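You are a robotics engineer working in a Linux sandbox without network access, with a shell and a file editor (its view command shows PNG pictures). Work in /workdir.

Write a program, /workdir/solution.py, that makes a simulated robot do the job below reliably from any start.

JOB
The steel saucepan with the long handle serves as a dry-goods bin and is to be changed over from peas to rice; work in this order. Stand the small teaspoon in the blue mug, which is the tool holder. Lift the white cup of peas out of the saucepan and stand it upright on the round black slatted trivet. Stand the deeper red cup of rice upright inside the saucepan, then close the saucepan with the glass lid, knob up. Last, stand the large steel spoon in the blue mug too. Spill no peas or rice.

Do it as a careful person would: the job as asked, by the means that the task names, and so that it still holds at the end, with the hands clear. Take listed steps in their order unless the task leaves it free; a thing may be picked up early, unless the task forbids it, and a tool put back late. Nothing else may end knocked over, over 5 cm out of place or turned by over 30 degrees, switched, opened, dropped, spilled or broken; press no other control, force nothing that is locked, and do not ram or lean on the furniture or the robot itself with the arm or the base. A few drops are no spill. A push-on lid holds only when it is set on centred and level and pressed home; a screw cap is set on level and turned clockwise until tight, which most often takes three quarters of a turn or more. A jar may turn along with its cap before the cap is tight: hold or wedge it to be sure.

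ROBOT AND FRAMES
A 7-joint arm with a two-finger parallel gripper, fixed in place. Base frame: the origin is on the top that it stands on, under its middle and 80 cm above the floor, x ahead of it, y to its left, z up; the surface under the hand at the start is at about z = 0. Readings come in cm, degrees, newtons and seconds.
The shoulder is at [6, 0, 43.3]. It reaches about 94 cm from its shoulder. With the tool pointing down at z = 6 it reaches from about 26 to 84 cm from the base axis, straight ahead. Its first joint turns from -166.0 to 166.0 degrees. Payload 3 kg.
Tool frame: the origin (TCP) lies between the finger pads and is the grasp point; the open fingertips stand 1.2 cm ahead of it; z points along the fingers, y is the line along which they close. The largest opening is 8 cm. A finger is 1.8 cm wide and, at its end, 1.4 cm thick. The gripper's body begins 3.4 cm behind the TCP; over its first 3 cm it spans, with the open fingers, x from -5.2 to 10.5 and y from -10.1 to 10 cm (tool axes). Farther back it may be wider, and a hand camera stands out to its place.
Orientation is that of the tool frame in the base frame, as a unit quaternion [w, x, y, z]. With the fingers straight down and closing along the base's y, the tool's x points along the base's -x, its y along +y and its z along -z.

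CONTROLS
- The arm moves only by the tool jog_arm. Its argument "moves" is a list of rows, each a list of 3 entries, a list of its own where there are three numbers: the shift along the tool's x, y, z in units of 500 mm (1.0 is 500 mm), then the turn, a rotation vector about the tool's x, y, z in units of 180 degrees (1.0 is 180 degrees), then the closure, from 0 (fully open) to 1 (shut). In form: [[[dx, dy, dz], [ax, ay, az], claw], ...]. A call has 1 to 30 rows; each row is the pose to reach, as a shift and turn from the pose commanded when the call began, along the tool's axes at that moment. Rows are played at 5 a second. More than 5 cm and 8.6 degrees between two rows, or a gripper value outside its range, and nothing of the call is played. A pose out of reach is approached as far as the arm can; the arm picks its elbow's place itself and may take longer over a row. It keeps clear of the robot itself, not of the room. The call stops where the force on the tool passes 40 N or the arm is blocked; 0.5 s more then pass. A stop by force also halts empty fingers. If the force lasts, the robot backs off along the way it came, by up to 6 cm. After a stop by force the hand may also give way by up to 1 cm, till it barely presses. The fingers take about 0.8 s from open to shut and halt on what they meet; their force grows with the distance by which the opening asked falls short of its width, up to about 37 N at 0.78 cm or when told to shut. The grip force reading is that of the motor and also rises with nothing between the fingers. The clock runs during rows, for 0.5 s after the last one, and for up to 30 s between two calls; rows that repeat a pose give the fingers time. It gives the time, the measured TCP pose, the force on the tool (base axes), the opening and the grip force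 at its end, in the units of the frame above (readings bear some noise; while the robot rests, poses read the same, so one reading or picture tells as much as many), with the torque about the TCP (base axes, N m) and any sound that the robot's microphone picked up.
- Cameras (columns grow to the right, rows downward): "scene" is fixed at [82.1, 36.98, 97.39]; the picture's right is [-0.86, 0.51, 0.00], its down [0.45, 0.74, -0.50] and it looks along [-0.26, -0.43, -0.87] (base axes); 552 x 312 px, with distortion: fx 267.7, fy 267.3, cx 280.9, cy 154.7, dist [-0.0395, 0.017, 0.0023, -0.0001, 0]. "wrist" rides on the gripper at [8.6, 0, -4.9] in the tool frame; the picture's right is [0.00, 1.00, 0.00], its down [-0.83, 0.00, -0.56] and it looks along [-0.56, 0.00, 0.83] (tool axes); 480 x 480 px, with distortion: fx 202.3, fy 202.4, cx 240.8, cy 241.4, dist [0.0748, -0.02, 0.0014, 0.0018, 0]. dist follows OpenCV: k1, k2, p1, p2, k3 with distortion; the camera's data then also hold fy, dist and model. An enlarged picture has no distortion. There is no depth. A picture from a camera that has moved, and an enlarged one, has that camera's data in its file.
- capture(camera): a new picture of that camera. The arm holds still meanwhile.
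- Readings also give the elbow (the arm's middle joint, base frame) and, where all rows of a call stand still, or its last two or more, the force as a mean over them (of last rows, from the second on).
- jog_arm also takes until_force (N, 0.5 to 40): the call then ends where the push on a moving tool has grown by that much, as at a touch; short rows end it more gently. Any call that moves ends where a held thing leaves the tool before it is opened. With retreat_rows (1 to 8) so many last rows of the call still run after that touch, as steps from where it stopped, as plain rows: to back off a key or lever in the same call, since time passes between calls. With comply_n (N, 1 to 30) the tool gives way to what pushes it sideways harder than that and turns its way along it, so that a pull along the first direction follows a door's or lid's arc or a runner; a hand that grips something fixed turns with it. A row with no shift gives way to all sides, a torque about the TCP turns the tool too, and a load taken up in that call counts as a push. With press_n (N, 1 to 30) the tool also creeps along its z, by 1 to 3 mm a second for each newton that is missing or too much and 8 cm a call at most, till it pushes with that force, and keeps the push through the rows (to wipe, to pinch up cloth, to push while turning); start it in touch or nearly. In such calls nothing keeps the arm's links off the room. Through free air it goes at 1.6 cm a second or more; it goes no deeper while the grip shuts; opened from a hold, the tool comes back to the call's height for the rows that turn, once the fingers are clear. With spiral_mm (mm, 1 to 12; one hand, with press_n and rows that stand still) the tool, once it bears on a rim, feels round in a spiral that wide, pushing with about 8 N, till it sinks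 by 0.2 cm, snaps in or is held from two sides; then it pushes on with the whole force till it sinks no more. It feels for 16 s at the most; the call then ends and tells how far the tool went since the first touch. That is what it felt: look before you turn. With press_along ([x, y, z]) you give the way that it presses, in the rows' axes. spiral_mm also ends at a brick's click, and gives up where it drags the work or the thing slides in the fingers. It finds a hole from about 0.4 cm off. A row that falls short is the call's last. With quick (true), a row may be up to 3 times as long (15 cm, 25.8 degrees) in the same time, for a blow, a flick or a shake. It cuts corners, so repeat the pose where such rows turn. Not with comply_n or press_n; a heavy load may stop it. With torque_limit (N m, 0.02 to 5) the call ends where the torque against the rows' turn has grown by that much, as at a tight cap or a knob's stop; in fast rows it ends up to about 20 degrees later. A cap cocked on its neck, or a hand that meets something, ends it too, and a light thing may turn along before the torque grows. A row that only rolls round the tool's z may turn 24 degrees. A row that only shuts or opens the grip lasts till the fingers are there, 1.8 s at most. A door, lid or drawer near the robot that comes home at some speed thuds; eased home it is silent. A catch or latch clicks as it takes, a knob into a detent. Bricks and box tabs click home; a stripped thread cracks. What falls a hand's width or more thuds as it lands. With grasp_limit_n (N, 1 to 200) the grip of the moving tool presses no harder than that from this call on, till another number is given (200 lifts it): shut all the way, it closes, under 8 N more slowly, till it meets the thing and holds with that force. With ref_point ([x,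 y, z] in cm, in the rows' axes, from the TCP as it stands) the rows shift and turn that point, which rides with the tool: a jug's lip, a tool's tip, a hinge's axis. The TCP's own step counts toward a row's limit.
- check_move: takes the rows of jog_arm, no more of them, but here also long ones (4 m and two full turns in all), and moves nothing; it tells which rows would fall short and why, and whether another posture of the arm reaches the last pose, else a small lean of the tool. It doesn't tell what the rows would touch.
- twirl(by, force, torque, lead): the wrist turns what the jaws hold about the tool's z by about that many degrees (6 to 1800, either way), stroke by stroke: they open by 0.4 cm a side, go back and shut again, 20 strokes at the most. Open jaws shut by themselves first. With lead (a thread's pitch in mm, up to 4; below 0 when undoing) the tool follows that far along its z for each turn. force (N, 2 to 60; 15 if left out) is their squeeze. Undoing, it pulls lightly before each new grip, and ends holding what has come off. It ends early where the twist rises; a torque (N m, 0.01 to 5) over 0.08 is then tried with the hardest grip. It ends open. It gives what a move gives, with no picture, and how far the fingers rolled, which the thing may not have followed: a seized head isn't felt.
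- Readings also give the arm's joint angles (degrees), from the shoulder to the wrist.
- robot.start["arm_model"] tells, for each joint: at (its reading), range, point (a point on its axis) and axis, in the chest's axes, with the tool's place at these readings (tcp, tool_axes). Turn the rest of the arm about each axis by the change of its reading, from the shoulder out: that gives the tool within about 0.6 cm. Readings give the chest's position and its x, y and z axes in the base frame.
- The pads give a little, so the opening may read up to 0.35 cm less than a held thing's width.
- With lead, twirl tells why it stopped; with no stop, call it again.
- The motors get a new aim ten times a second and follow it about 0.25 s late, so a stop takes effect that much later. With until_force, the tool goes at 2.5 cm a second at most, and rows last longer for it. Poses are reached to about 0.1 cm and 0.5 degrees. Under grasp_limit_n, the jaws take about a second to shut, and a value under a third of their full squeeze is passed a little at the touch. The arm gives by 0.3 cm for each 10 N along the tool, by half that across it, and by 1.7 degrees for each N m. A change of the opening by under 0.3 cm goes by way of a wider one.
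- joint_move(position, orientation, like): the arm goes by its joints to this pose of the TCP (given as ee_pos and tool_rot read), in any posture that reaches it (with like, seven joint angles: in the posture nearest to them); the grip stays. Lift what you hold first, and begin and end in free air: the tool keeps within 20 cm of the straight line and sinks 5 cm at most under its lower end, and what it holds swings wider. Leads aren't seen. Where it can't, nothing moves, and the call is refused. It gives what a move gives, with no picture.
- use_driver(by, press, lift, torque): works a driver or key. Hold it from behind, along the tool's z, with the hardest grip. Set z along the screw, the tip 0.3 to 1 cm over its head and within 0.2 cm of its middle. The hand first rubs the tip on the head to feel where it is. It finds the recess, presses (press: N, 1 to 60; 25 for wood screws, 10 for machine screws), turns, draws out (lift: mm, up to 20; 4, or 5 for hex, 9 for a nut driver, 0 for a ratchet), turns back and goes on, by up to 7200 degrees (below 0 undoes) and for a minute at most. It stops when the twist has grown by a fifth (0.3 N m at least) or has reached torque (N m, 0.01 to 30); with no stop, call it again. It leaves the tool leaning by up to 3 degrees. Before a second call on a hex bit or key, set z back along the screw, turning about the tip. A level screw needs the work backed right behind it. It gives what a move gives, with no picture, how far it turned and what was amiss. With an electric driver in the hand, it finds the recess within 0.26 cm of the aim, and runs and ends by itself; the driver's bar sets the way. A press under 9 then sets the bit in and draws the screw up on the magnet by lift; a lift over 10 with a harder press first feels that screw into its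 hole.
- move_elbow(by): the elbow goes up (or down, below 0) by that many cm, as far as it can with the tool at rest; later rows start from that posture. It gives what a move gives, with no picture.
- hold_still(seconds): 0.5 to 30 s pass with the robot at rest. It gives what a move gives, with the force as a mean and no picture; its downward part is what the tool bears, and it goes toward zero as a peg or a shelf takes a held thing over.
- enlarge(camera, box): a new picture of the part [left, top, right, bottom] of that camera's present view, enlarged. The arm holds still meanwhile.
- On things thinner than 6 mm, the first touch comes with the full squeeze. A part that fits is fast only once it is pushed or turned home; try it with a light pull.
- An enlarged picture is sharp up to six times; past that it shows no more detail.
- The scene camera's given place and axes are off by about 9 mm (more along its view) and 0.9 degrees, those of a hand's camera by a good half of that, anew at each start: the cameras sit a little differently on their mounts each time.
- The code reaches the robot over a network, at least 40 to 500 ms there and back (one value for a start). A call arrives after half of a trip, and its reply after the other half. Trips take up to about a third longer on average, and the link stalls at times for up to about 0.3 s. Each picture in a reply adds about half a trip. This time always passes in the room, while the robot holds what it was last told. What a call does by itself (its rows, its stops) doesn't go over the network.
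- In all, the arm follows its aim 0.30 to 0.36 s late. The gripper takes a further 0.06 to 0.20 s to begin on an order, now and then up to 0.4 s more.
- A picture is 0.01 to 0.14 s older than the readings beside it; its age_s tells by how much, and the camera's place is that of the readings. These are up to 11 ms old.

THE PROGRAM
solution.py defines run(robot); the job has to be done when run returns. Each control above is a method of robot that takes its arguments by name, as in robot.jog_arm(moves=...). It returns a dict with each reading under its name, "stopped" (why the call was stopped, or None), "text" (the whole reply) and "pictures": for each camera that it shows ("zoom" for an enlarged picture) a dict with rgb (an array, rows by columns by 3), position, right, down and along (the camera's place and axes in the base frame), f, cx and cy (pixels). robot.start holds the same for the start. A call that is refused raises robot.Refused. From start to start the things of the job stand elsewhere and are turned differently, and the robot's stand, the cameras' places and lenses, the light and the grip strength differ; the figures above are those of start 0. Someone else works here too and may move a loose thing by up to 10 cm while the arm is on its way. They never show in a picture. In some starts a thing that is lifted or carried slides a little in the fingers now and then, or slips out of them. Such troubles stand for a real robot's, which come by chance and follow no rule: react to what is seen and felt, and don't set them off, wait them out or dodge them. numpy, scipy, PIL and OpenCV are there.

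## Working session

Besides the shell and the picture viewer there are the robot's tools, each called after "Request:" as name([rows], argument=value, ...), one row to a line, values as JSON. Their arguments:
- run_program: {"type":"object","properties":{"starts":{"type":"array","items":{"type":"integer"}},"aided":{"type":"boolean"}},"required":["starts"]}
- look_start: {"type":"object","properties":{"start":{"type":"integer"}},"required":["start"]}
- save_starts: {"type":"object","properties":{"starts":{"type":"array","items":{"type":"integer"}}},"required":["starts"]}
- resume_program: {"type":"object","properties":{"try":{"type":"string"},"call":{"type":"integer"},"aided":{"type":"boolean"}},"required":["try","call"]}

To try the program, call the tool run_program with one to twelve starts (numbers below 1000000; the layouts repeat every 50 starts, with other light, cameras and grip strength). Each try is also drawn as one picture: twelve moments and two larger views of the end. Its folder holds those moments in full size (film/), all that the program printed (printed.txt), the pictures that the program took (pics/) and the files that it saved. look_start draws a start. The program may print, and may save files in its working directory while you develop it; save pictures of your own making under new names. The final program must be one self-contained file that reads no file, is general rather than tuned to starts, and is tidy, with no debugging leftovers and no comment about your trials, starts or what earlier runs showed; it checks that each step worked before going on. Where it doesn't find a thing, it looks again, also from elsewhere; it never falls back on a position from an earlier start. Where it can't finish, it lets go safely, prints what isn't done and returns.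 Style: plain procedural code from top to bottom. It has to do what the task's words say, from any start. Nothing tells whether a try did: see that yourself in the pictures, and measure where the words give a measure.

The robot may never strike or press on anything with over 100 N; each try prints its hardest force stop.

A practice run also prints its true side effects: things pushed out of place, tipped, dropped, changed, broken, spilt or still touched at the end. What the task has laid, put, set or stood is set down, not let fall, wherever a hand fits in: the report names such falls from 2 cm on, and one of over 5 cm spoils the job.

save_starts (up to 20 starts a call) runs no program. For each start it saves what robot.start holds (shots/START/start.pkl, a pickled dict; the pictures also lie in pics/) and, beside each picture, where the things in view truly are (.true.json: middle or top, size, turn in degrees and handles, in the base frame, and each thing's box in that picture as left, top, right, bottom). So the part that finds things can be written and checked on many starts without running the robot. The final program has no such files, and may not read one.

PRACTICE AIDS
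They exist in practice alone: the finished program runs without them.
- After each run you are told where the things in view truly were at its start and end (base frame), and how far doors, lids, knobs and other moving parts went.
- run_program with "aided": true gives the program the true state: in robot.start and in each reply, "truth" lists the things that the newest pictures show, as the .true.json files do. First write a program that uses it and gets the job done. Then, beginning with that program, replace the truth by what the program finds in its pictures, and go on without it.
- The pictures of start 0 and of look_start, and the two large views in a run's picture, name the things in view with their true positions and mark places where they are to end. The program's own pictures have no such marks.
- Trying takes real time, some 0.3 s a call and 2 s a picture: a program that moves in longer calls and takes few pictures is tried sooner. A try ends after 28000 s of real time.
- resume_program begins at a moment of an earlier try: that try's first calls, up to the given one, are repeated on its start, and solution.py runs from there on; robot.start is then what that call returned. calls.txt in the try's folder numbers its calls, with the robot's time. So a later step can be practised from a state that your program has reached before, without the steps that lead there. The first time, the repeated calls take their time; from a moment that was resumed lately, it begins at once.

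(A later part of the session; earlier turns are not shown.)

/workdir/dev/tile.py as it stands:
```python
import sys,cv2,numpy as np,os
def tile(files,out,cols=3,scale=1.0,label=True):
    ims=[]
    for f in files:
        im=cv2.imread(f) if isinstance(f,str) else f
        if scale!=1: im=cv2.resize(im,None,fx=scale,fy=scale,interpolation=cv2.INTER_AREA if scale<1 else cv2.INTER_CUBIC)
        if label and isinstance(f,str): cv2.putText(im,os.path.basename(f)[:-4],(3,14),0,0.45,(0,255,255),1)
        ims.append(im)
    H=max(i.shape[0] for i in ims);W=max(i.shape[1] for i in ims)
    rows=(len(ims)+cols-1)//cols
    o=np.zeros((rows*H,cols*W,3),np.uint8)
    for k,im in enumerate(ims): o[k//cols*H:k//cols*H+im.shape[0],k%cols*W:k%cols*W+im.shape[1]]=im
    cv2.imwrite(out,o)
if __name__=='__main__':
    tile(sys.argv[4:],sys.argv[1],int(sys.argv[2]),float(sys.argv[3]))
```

Request:
run_program(starts=[0,2,5,6,12,14,17,22,25,28,33,37], aided=true)

```text
start 0: the program ran to its end; ended at 26 s after 13 calls; force stops 0; side effects: none; picture: runs/027_start0/film.png
truly, at the start (base frame, cm): teaspoon middle [70.4, -6.0, 0.7], turned -3.0 degrees; mug middle [83.8, -22.1, 4.8], turned -116.0 degrees; cup of peas middle [67.0, -19.0, 4.3], turned 180.0 degrees; trivet middle [28.8, 2.9, 0.9], turned -37.0 degrees; cup of rice middle [49.4, -23.4, 4.3], turned -65.0 degrees; saucepan middle [67.0, -27.3, 4.9], turned -90.0 degrees; saucepan lid middle [91.0, 5.1, 2.9], turned 97.0 degrees; spoon middle [65.5, 7.0, 0.9], turned 106.0 degrees; quail egg middle [29.7, -42.7, 18.5], turned -31.0 degrees; quail egg middle [26.8, -45.9, 20.0], turned 25.0 degrees; quail egg middle [27.2, -40.8, 18.1], turned -32.0 degrees; quail egg middle [29.0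, -46.0, 18.0], turned -51.0 degrees; quail egg middle [27.1, -43.7, 17.5], turned -151.0 degrees; aluminium pot middle [25.0, -41.5, 18.4], turned -180.0 degrees; quail egg middle [24.6, -44.5, 19.0], turned -111.0 degrees; quail egg middle [24.4, -41.9, 17.7], turned 29.0 degrees
truly, at the end (base frame, cm): teaspoon middle [70.4, -6.0, 0.7], turned -3.0 degrees; mug middle [83.8, -22.1, 4.8], turned -116.0 degrees; cup of peas middle [67.0, -19.0, 4.3], turned 180.0 degrees; trivet middle [28.8, 2.9, 0.9], turned -37.0 degrees; cup of rice middle [49.4, -23.4, 4.3], turned -65.0 degrees; saucepan middle [67.0, -27.3, 4.9], turned -90.0 degrees; saucepan lid middle [91.0, 5.1, 2.9], turned 97.0 degrees; spoon middle [65.5, 7.0, 0.9], turned 106.0 degrees; garlic bulb middle [98.0, -21.0, 4.4], turned -160.0 degrees

start 2: the program ran to its end; ended at 23 s after 13 calls; force stops 0; side effects: none; picture: runs/027_start2/film.png
truly, at the start (base frame, cm): teaspoon middle [85.3, 1.9, 0.7], turned 6.0 degrees; mug middle [92.5, -19.9, 4.8], turned -86.0 degrees; cup of peas middle [77.0, -19.0, 4.3], turned 180.0 degrees; trivet middle [45.6, 5.2, 0.9], turned 26.0 degrees; cup of rice middle [60.0, -20.8, 4.3], turned -166.0 degrees; saucepan middle [77.0, -27.4, 4.9], turned -90.0 degrees; saucepan lid middle [119.1, -0.5, 2.9], turned 90.0 degrees; spoon middle [80.0, -6.5, 0.9], turned 2.0 degrees
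truly, at the end (base frame, cm): teaspoon middle [85.3, 1.9, 0.7], turned 6.0 degrees; mug middle [92.5, -19.9, 4.8], turned -86.0 degrees; cup of peas middle [77.0, -19.0, 4.3], turned 180.0 degrees; trivet middle [45.6, 5.2, 0.9], turned 26.0 degrees; cup of rice middle [60.0, -20.8, 4.3], turned -166.0 degrees; saucepan middle [77.0, -27.4, 4.9], turned -90.0 degrees; saucepan lid middle [119.1, -0.5, 2.9], turned 90.0 degrees; spoon middle [80.0, -6.5, 0.9], turned 2.0 degrees
truly, parts that move: left burner knob turns from 0 (shut) to 160 (open) degrees: 0 at the start, 0 to 0 on the way, 0 at the end

start 5: the program ran to its end; ended at 22 s after 13 calls; force stops 0; side effects: none; picture: runs/027_start5/film.png
truly, at the start (base frame, cm): teaspoon middle [84.1, 4.9, 0.7], turned 88.0 degrees; mug middle [85.0, -22.8, 4.8], turned -90.0 degrees; cup of peas middle [67.0, -19.0, 4.3], turned 180.0 degrees; trivet middle [33.8, -7.7, 0.9], turned -8.0 degrees; cup of rice middle [49.4, -26.3, 4.3], turned 153.0 degrees; saucepan middle [67.0, -27.4, 4.9], turned -90.0 degrees; saucepan lid middle [115.3, 2.8, 2.9], turned 55.0 degrees; spoon middle [69.7, -0.1, 0.9], turned 180.0 degrees; quail egg middle [27.2, -40.8, 18.1], turned -32.0 degrees; quail egg middle [29.7, -42.7, 18.5], turned -31.0 degrees; aluminium pot middle [25.0, -41.5, 18.4], turned 180.0 degrees; quail egg middle [24.4, -41.9, 17.7], turned 29.0 degrees; quail egg middle [27.0, -43.7, 17.5], turned -151.0 degrees; skimmer middle [16.3, -38.5, 24.2], turned 149.0 degrees; quail egg middle [26.8, -45.9, 20.0], turned 25.0 degrees; left burner knob middle [25.0, -18.9, 5.1], turned to 0.0 degrees (shut 0.0, open 160.0)
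truly, at the end (base frame, cm): teaspoon middle [84.1, 4.9, 0.7], turned 88.0 degrees; mug middle [85.0, -22.8, 4.8], turned -90.0 degrees; cup of peas middle [67.0, -19.0, 4.3], turned 180.0 degrees; trivet middle [33.8, -7.7, 0.9], turned -8.0 degrees; cup of rice middle [49.4, -26.3, 4.3], turned 153.0 degrees; saucepan middle [67.0, -27.4, 4.9], turned -90.0 degrees; saucepan lid middle [115.3, 2.8, 2.9], turned 55.0 degrees; spoon middle [69.7, -0.1, 0.9], turned 180.0 degrees
truly, parts that move: left burner knob turns from 0 (shut) to 160 (open) degrees: 0 at the start, 0 to 0 on the way, 0 at the end

start 6: the program ran to its end; ended at 22 s after 13 calls; force stops 0; side effects: none; picture: runs/027_start6/film.png
truly, at the start (base frame, cm): teaspoon middle [60.9, 8.6, 0.7], turned 43.0 degrees; mug middle [75.7, -19.5, 4.8], turned -87.0 degrees; cup of peas middle [57.0, -19.0, 4.3], turned 180.0 degrees; trivet middle [26.7, 0.7, 0.9], turned -83.0 degrees; cup of rice middle [41.6, -18.1, 4.3], turned 84.0 degrees; saucepan middle [57.0, -27.3, 4.9], turned -90.0 degrees; saucepan lid middle [98.1, 0.8, 2.9], turned 109.0 degrees; spoon middle [66.1, -5.4, 0.9], turned -5.0 degrees; quail egg middle [19.0, -46.0, 18.0], turned -51.0 degrees; aluminium pot middle [15.0, -41.5, 18.4], turned -180.0 degrees; skimmer middle [6.3, -38.5, 24.2], turned 149.0 degrees; pan support middle [13.7, -41.5, 11.0], turned 180.0 degrees; left burner knob middle [15.0, -18.9, 5.1], turned to 0.0 degrees (shut 0.0, open 160.0); pestle middle [45.0, -55.0, 1.9], turned -180.0 degrees
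truly, at the end (base frame, cm): teaspoon middle [60.9, 8.6, 0.7], turned 43.0 degrees; mug middle [75.7, -19.5, 4.8], turned -87.0 degrees; cup of peas middle [57.0, -19.0, 4.3], turned 180.0 degrees; trivet middle [26.7, 0.7, 0.9], turned -83.0 degrees; saucepan middle [57.0, -27.3, 4.9], turned -90.0 degrees; saucepan lid middle [98.1, 0.8, 2.9], turned 109.0 degrees; spoon middle [66.1, -5.4, 0.9], turned -5.0 degrees
truly, parts that move: left burner knob turns from 0 (shut) to 160 (open) degrees: 0 at the start, 0 to 0 on the way, 0 at the end

start 12: the program ran to its end; ended at 26 s after 13 calls; force stops 0; side effects: none; picture: runs/027_start12/film.png
truly, at the start (base frame, cm): teaspoon middle [53.7, 58.0, 0.7], turned -135.0 degrees; mug middle [76.2, 44.0, 4.8], turned -45.0 degrees; cup of peas middle [60.8, 34.0, 4.3], turned -135.0 degrees; trivet middle [15.7, 22.9, 0.9], turned -101.0 degrees; cup of rice middle [50.1, 19.8, 4.3], turned -26.0 degrees; saucepan middle [66.7, 28.1, 4.9], turned -45.0 degrees; saucepan lid middle [74.2, 80.5, 2.9], turned 43.0 degrees; spoon middle [57.5, 50.4, 0.9], turned 43.0 degrees; quail egg middle [51.2, -9.1, 18.5], turned 14.0 degrees; quail egg middle [48.1, -9.6, 18.1], turned 13.0 degrees; aluminium pot middle [47.0, -11.7, 18.4], turned -135.0 degrees; quail egg middle [51.4, -13.4, 20.0], turned 70.0 degrees; quail egg middle [50.0, -11.8, 17.5], turned -105.0 degrees; quail egg middle [53.0, -12.0, 18.0], turned -6.0 degrees; quail egg middle [46.9, -12.4, 17.7], turned 74.0 degrees; quail egg middle [48.9, -14.1, 19.0], turned -66.0 degrees
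truly, at the end (base frame, cm): teaspoon middle [53.7, 58.0, 0.7], turned -135.0 degrees; mug middle [76.2, 44.0, 4.8], turned -45.0 degrees; cup of peas middle [60.8, 34.0, 4.3], turned -135.0 degrees; trivet middle [15.7, 22.9, 0.9], turned -101.0 degrees; cup of rice middle [50.1, 19.8, 4.3], turned -26.0 degrees; saucepan middle [66.7, 28.1, 4.9], turned -45.0 degrees; saucepan lid middle [74.2, 80.5, 2.9], turned 43.0 degrees; spoon middle [57.5, 50.4, 0.9], turned 43.0 degrees

start 14: the program ran to its end; ended at 23 s after 13 calls; force stops 0; side effects: none; picture: runs/027_start14/film.png
truly, at the start (base frame, cm): teaspoon middle [82.1, 0.0, 0.7], turned -79.0 degrees; mug middle [92.3, -25.1, 4.8], turned -92.0 degrees; cup of peas middle [77.0, -19.0, 4.3], turned 180.0 degrees; trivet middle [40.1, 2.4, 0.9], turned -8.0 degrees; cup of rice middle [59.5, -21.8, 4.3], turned 30.0 degrees; saucepan middle [77.0, -27.4, 4.9], turned -90.0 degrees; saucepan lid middle [114.0, 3.3, 2.9], turned 135.0 degrees; spoon middle [69.3, 4.2, 0.9], turned -125.0 degrees; skimmer middle [26.3, -38.5, 24.2], turned 149.0 degrees; quail egg middle [32.8, -46.3, 20.3], turned -171.0 degrees; aluminium pot middle [35.0, -41.5, 18.4], turned 180.0 degrees; quail egg middle [32.1, -44.4, 18.3], turned 93.0 degrees; quail egg middle [34.6, -44.6, 19.0], turned -111.0 degrees; quail egg middle [34.4, -41.9, 17.7], turned 29.0 degrees; quail egg middle [37.2, -40.8, 18.1], turned -32.0 degrees; quail egg middle [36.8, -45.9, 20.0], turned 25.0 degrees
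truly, at the end (base frame, cm): teaspoon middle [82.1, 0.0, 0.7], turned -79.0 degrees; mug middle [92.3, -25.1, 4.8], turned -92.0 degrees; cup of peas middle [77.0, -19.0, 4.3], turned 180.0 degrees; trivet middle [40.1, 2.4, 0.9], turned -8.0 degrees; cup of rice middle [59.5, -21.8, 4.3], turned 30.0 degrees; saucepan middle [77.0, -27.4, 4.9], turned -90.0 degrees; saucepan lid middle [114.0, 3.3, 2.9], turned 135.0 degrees; spoon middle [69.3, 4.2, 0.9], turned -125.0 degrees
truly, parts that move: left burner knob turns from 0 (shut) to 160 (open) degrees: 0 at the start, 0 to 0 on the way, 0 at the end

start 17: the program ran to its end; ended at 22 s after 13 calls; force stops 0; side effects: none; picture: runs/027_start17/film.png
truly, at the start (base frame, cm): teaspoon middle [56.6, 11.9, 0.7], turned 9.0 degrees; mug middle [63.4, -18.3, 4.8], turned -93.0 degrees; cup of peas middle [47.0, -19.0, 4.3], turned 180.0 degrees; trivet middle [25.7, 5.3, 0.9], turned 109.0 degrees; cup of rice middle [30.5, -24.8, 4.3], turned 115.0 degrees; saucepan middle [47.0, -27.3, 4.9], turned -90.0 degrees; saucepan lid middle [85.2, 1.5, 2.9], turned -12.0 degrees; spoon middle [49.7, -0.1, 0.9], turned 180.0 degrees
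truly, at the end (base frame, cm): teaspoon middle [56.6, 11.9, 0.7], turned 9.0 degrees; mug middle [63.4, -18.3, 4.8], turned -93.0 degrees; cup of peas middle [47.0, -19.0, 4.3], turned 180.0 degrees; trivet middle [25.7, 5.3, 0.9], turned 109.0 degrees; cup of rice middle [30.5, -24.8, 4.3], turned 115.0 degrees; saucepan middle [47.0, -27.3, 4.9], turned -90.0 degrees; saucepan lid middle [85.2, 1.5, 2.9], turned -12.0 degrees; spoon middle [49.7, -0.1, 0.9], turned 180.0 degrees; garlic bulb middle [78.0, -21.0, 4.4], turned -160.0 degrees; onion middle [98.0, -20.0, 5.7], turned 180.0 degrees; wooden board middle [88.0, -25.0, 0.9], turned -178.0 degrees; carrot middle [88.0, -31.0, 3.4], turned -172.0 degrees

start 22: the program ran to its end; ended at 25 s after 13 calls; force stops 0; side effects: none; picture: runs/027_start22/film.png
truly, at the start (base frame, cm): teaspoon middle [65.3, 9.7, 0.7], turned -142.0 degrees; mug middle [80.0, -22.8, 4.8], turned -90.0 degrees; cup of peas middle [62.0, -19.0, 4.3], turned 180.0 degrees; trivet middle [24.9, 5.4, 0.9], turned 11.0 degrees; cup of rice middle [46.0, -26.0, 4.3], turned 162.0 degrees; saucepan middle [62.0, -27.3, 4.9], turned -90.0 degrees; saucepan lid middle [107.6, 1.8, 2.9], turned 1.0 degrees; spoon middle [82.4, -4.4, 0.9], turned 163.0 degrees
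truly, at the end (base frame, cm): teaspoon middle [65.3, 9.7, 0.7], turned -142.0 degrees; mug middle [80.0, -22.8, 4.8], turned -90.0 degrees; cup of peas middle [62.0, -19.0, 4.3], turned 180.0 degrees; trivet middle [24.9, 5.4, 0.9], turned 11.0 degrees; cup of rice middle [46.0, -26.0, 4.3], turned 162.0 degrees; saucepan middle [62.0, -27.3, 4.9], turned -90.0 degrees; saucepan lid middle [107.6, 1.8, 2.9], turned 1.0 degrees; spoon middle [82.4, -4.4, 0.9], turned 163.0 degrees

start 25: the program ran to its end; ended at 26 s after 13 calls; force stops 0; side effects: none; picture: runs/027_start25/film.png
truly, at the start (base frame, cm): teaspoon middle [64.8, 53.9, 0.7], turned 61.0 degrees; mug middle [67.3, 36.1, 4.8], turned -134.0 degrees; cup of peas middle [53.7, 26.9, 4.3], turned -135.0 degrees; trivet middle [21.7, 29.2, 0.9], turned 33.0 degrees; cup of rice middle [38.2, 19.8, 4.3], turned -135.0 degrees; saucepan middle [59.6, 21.0, 4.9], turned -45.0 degrees; saucepan lid middle [76.4, 76.9, 2.9], turned 119.0 degrees; spoon middle [39.0, 42.4, 0.9], turned 140.0 degrees; quail egg middle [44.1, -16.2, 18.5], turned 14.0 degrees; quail egg middle [41.0, -16.7, 18.1], turned 13.0 degrees; quail egg middle [44.3, -20.5, 20.0], turned 70.0 degrees; aluminium pot middle [40.0, -18.7, 18.4], turned -135.0 degrees; quail egg middle [45.9, -19.1, 18.0], turned -6.0 degrees; quail egg middle [43.0, -18.8, 17.5], turned -105.0 degrees; quail egg middle [41.9, -21.1, 19.0], turned -66.0 degrees; quail egg middle [39.8, -19.5, 17.7], turned 74.0 degrees
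truly, at the end (base frame, cm): teaspoon middle [64.8, 53.9, 0.7], turned 61.0 degrees; mug middle [67.3, 36.1, 4.8], turned -134.0 degrees; cup of peas middle [53.7, 26.9, 4.3], turned -135.0 degrees; trivet middle [21.7, 29.2, 0.9], turned 33.0 degrees; cup of rice middle [38.2, 19.8, 4.3], turned -135.0 degrees; saucepan middle [59.6, 21.0, 4.9], turned -45.0 degrees; saucepan lid middle [76.4, 76.9, 2.9], turned 119.0 degrees; spoon middle [39.0, 42.4, 0.9], turned 140.0 degrees

start 28: the program ran to its end; ended at 28 s after 13 calls; force stops 0; side effects: none; picture: runs/027_start28/film.png
truly, at the start (base frame, cm): teaspoon middle [89.0, 3.0, 0.7], turned 180.0 degrees; mug middle [91.5, -10.7, 4.8], turned 85.0 degrees; cup of peas middle [77.0, -19.0, 4.3], turned 180.0 degrees; trivet middle [42.8, -7.1, 0.9], turned 7.0 degrees; cup of rice middle [61.1, -30.8, 4.3], turned -167.0 degrees; saucepan middle [77.0, -27.4, 4.9], turned -90.0 degrees; saucepan lid middle [116.2, 1.8, 2.9], turned 3.0 degrees; spoon middle [79.7, -0.1, 0.9], turned 180.0 degrees
truly, at the end (base frame, cm): teaspoon middle [89.0, 3.0, 0.7], turned 180.0 degrees; mug middle [91.5, -10.7, 4.8], turned 85.0 degrees; cup of peas middle [77.0, -19.0, 4.3], turned 180.0 degrees; trivet middle [42.8, -7.1, 0.9], turned 7.0 degrees; cup of rice middle [61.1, -30.8, 4.3], turned -167.0 degrees; saucepan middle [77.0, -27.4, 4.9], turned -90.0 degrees; saucepan lid middle [116.2, 1.8, 2.9], turned 3.0 degrees; spoon middle [79.7, -0.1, 0.9], turned 180.0 degrees
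truly, parts that move: left burner knob turns from 0 (shut) to 160 (open) degrees: 0 at the start, 0 to 0 on the way, 0 at the end

start 33: the program ran to its end; ended at 22 s after 13 calls; force stops 0; side effects: none; picture: runs/027_start33/film.png
truly, at the start (base frame, cm): teaspoon middle [63.2, 3.4, 0.7], turned 7.0 degrees; mug middle [79.0, -19.8, 4.8], turned -71.0 degrees; cup of peas middle [62.0, -19.0, 4.3], turned 180.0 degrees; trivet middle [30.6, 3.9, 0.9], turned 79.0 degrees; cup of rice middle [46.0, -13.0, 4.3], turned 180.0 degrees; saucepan middle [62.0, -27.3, 4.9], turned -90.0 degrees; saucepan lid middle [113.4, 2.0, 2.9], turned -151.0 degrees; spoon middle [68.1, -5.3, 0.9], turned 2.0 degrees; left burner knob middle [20.0, -18.9, 5.1], turned to 0.0 degrees (shut 0.0, open 160.0); aluminium pot middle [20.0, -41.5, 18.4], turned 180.0 degrees; quail egg middle [19.4, -41.9, 17.7], turned 29.0 degrees; quail egg middle [19.6, -44.6, 19.0], turned -111.0 degrees; skimmer middle [11.3, -38.5, 24.2], turned 149.0 degrees
truly, at the end (base frame, cm): teaspoon middle [63.2, 3.4, 0.7], turned 7.0 degrees; mug middle [79.0, -19.8, 4.8], turned -71.0 degrees; cup of peas middle [62.0, -19.0, 4.3], turned 180.0 degrees; trivet middle [30.6, 3.9, 0.9], turned 79.0 degrees; cup of rice middle [46.0, -13.0, 4.3], turned 180.0 degrees; saucepan middle [62.0, -27.3, 4.9], turned -90.0 degrees; saucepan lid middle [113.4, 2.0, 2.9], turned -151.0 degrees; spoon middle [68.1, -5.3, 0.9], turned 2.0 degrees; garlic bulb middle [93.0, -21.0, 4.4], turned -160.0 degrees; mortar middle [80.0, -38.0, 4.3], turned 180.0 degrees
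truly, parts that move: left burner knob turns from 0 (shut) to 160 (open) degrees: 0 at the start, 0 to 0 on the way, 0 at the end

start 37: the program ran to its end; ended at 23 s after 13 calls; force stops 0; side effects: none; picture: runs/027_start37/film.png
truly, at the start (base frame, cm): teaspoon middle [81.8, 10.2, 0.7], turned -18.0 degrees; mug middle [93.4, -11.4, 4.8], turned 68.0 degrees; cup of peas middle [77.0, -19.0, 4.3], turned 180.0 degrees; trivet middle [50.4, 4.9, 0.9], turned 87.0 degrees; cup of rice middle [61.0, -13.0, 4.3], turned 180.0 degrees; saucepan middle [77.0, -27.4, 4.9], turned -90.0 degrees; saucepan lid middle [116.8, 0.0, 2.9], turned 160.0 degrees; spoon middle [79.7, -0.1, 0.9], turned 180.0 degrees; left burner knob middle [35.0, -19.0, 5.1], turned to 0.0 degrees (shut 0.0, open 160.0)
truly, at the end (base frame, cm): teaspoon middle [81.8, 10.2, 0.7], turned -18.0 degrees; mug middle [93.4, -11.4, 4.8], turned 68.0 degrees; cup of peas middle [77.0, -19.0, 4.3], turned 180.0 degrees; trivet middle [50.4, 4.9, 0.9], turned 87.0 degrees; cup of rice middle [61.0, -13.0, 4.3], turned 180.0 degrees; saucepan middle [77.0, -27.4, 4.9], turned -90.0 degrees; saucepan lid middle [116.8, 0.0, 2.9], turned 160.0 degrees; spoon middle [79.7, -0.1, 0.9], turned 180.0 degrees
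truly, parts that move: left burner knob turns from 0 (shut) to 160 (open) degrees: 0 at the start, 0 to 0 on the way, 0 at the end
```

```bash
cd /workdir; echo ------; cat dev/lib.py; echo ------; cat dev/util.py; echo -----; cat dev/truth.py; ls runs dev
```

```text
------
import numpy as np, cv2
from types import SimpleNamespace
from scipy.spatial.transform import Rotation

DOWN = np.diag([-1.0, 1.0, -1.0])
def unit(deg): return np.array([np.cos(np.radians(deg)), np.sin(np.radians(deg))])
def bearing(v): return np.degrees(np.arctan2(v[1], v[0]))
def wrap(deg): return (deg + 180.0) % 360.0 - 180.0
def pose(place, yaw=0.0, lean=(0.0, 0.0)): return np.array([*place, yaw, *lean], float)
def axes(p):
    p = np.asarray(p, float); zero = np.zeros_like(p[..., 0])
    swing = Rotation.from_rotvec(np.stack([p[..., 5], -p[..., 4], zero], -1), degrees=True)
    twist = Rotation.from_rotvec(np.stack([zero, zero, p[..., 3]], -1), degrees=True)
    return (swing * twist).as_matrix() @ DOWN
def read_pose(reply, yaw_near):
    w, x, y, z = reply['tool_rot']; R = Rotation.from_quat([x, y, z, w]).as_matrix()
    side = np.hypot(*R[:2, 2]); lean = R[:2, 2] / max(side, 1e-9) * np.degrees(np.arctan2(side, -R[2, 2]))
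    twist = (axes(pose([0, 0, 0], 0, lean)) @ DOWN).T @ R @ DOWN
    return pose(reply['ee_pos'], yaw_near + wrap(bearing(twist[:, 0]) - yaw_near), lean)
def begin(robot):
    s = robot.start; q = s['joint angles']
    return SimpleNamespace(robot=robot, last=s, aim=read_pose(s, q[0] + q[2] - q[6]), claw=0.0, model=s['arm_model'], chest=np.array(s['chest position']))
def rows_for(origin, poses, claw):
    R = axes(origin)
    return [[(R.T @ (p[:3] - origin[:3]) / 50).tolist(), (Rotation.from_matrix(R.T @ axes(p)).as_rotvec() / np.pi).tolist(), float(claw)] for p in poses]
def between(a, stops, step, turn):
    out = []
    for b in stops:
        d = b - a; n = int(np.ceil(max(np.linalg.norm(d[:3]) / step, (abs(d[3]) + np.hypot(*d[4:])) / turn, 1e-6)))
        out += [a + d * k / n for k in range(1, n + 1)]; a = b
    return out
def move(s, *stops, step=4.0, turn=8.0, claw=None, hold=0, **opt):
    s.claw = s.claw if claw is None else claw
    path = between(s.aim, stops or [s.aim], step, turn); path += [path[-1]] * hold
    while path:
        n = 20 if len(path) > 20 and abs(path[min(29, len(path) - 1)][3:] - s.aim[3:]).sum() > 170 else 30
        part, path = path[:n], path[n:]
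        s.last = s.robot.jog_arm(moves=rows_for(s.aim, part, s.claw), **opt)
        s.aim = part[-1]
        if s.last['stopped'] or 'out of reach' in s.last['text'] or 'press_n' in opt:
            s.aim = read_pose(s.last, s.aim[3]); return False
    return True
def shifted(p, d): return p + np.array([*d, 0, 0, 0], float)
def proj(p, P):
    P = np.atleast_2d(P) - p['position']
    x = P @ p['right']; y = P @ p['down']; z = P @ p['along']; x = x / z; y = y / z
    k1, k2, p1, p2, k3 = p.get('dist', np.zeros(5))
    r = x * x + y * y; f = 1 + k1 * r + k2 * r * r + k3 * r ** 3
    return np.c_[p['cx'] + p['f'] * (x * f + 2 * p1 * x * y + p2 * (r + 2 * x * x)), p['cy'] + p.get('fy', p['f']) * (y * f + p1 * (r + 2 * y * y) + 2 * p2 * x * y)]
def true(s, n):
    for t in s.last.get('truth', []):
        if t['name'] == n: return t
def show(s, n):
    t = true(s, n); return (t['centre'], t['yaw'], t['tilt']) if t else None
def zoom(s, cam, P, w):
    p = s.robot.capture(camera=cam)['pictures'][cam] 
    u, v = proj(p, P)[0]; h = w if cam == "wrist" else w * .57; H, W = p["rgb"].shape[:2]; u = np.clip(u, w, W - w); v = np.clip(v, h, H - h)
    s.last = s.robot.enlarge(camera=cam, box=[int(u - w), int(v - h), int(u + w), int(v + h)])
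def as_pose(place, R, yaw_near):
    side = np.hypot(*R[:2, 2]); lean = R[:2, 2] / max(side, 1e-9) * np.degrees(np.arctan2(side, -R[2, 2]))
    twist = (axes(pose([0, 0, 0], 0, lean)) @ DOWN).T @ R @ DOWN
    return pose(place, yaw_near + wrap(bearing(twist[:, 0]) - yaw_near), lean)
_r, _t = np.meshgrid(np.linspace(0, 1, 9), np.radians(np.arange(0, 360, 5)))
BOWL = np.stack([14.55 + 3.15 * _r * np.cos(_t), 1.95 * _r * np.sin(_t), 4.18 - np.sqrt(4.3 ** 2 - (3.15 * _r) ** 2)], -1).reshape(-1, 3)
def scoop(edge, toward, yaw, slope, lean=45):
    u = unit(toward)
    S = (Rotation.from_rotvec([-u[1] * slope, u[0] * slope, 0], degrees=True) * Rotation.from_euler('z', yaw, degrees=True)).as_matrix()
    B = BOWL @ S.T; front = B[np.argmax(B[:, :2] @ u)]
    pivot = np.array([*(edge - front[:2]), -B[:, 2].min()])
    g = np.radians(90 - lean) - np.arcsin(-S[2, 0])
    z = S[:, 0] * np.cos(g) - S[:, 2] * np.sin(g); y = -S[:, 1]
    return as_pose(pivot - 1.08 * z, np.c_[np.cross(y, z), y, z], 180)
------
import json,cv2,numpy as np,sys
sys.path.insert(0,'/workdir/dev')
from lib import proj
from tile import tile
def loadpic(f):
    j=json.load(open(f.replace('.png','.json')))
    p={k:(np.array(v,float) if isinstance(v,list) else v) for k,v in j.items()}
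    p['rgb']=cv2.imread(f)[:,:,::-1].copy();return p
def plane(p,o,ex,ey,xr,yr,res):
    xs=np.arange(xr[0],xr[1],res);ys=np.arange(yr[1],yr[0],-res)
    X,Y=np.meshgrid(xs,ys);P=np.array(o)+X[...,None]*np.array(ex)+Y[...,None]*np.array(ey)
    uv=proj(p,P.reshape(-1,3)).reshape(*X.shape,2).astype(np.float32)
    im=cv2.remap(p['rgb'][:,:,::-1],uv[...,0],uv[...,1],cv2.INTER_CUBIC)
    im=(255*(im/255.)**0.6).astype(np.uint8)
    for x in range(int(np.ceil(xr[0])),int(xr[1])+1):
        c=int((x-xr[0])/res);im[::6,c:c+1]=(0,255,0);cv2.putText(im,str(x),(c+2,12),0,0.4,(0,255,255),1)
    for y in range(int(np.ceil(yr[0])),int(yr[1])+1):
        r=int((yr[1]-y)/res);im[r:r+1,::6]=(0,255,0);cv2.putText(im,str(y),(2,r-2),0,0.4,(0,255,255),1)
    return im
-----
import json,numpy as np,glob
def truth(n):
    T={}
    for f in glob.glob(f'/workdir/shots/{n}/pics/*.true.json'):
        for t in json.load(open(f))['things']: T[t['name']]=t
    return T
if __name__=='__main__':
  for n in range(40):
    T=truth(n);l=T['saucepan lid']['centre'];d=np.hypot(l[0]-6,l[1])
    f=lambda k:'%5.1f %5.1f %4d'%(*T[k]['centre'][:2],T[k]['yaw']) if k in T else '-'
    print('%2d d%5.1f'%(n,d),'lid',f('saucepan lid')[:11],'|pan',f('cup of peas')[:4],'|sp',f('spoon'),'|ts',f('teaspoon'),'|mug',f('mug'),'|rice',f('cup of rice')[:11],'|tr',f('trivet')[:11])
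dev:
a.png
b.png
base.py
lib.py
m0.png
m1.png
mont.py
tile.py
truth.py
util.py

runs:
002_start1
004_start1
005_start15
006_start2
007_start17
008_start17
009_start17
010_start17
011_start17
012_start17
013_start26
014_start26
015_start26
016_start26
017_start26
018_start14
019_start14
020_start14
021_start14
022_start14
023_start14
024_start14
025_start14
026_start0
027_start0
027_start12
027_start14
027_start17
027_start2
027_start22
027_start25
027_start28
027_start33
027_start37
027_start5
027_start6
```

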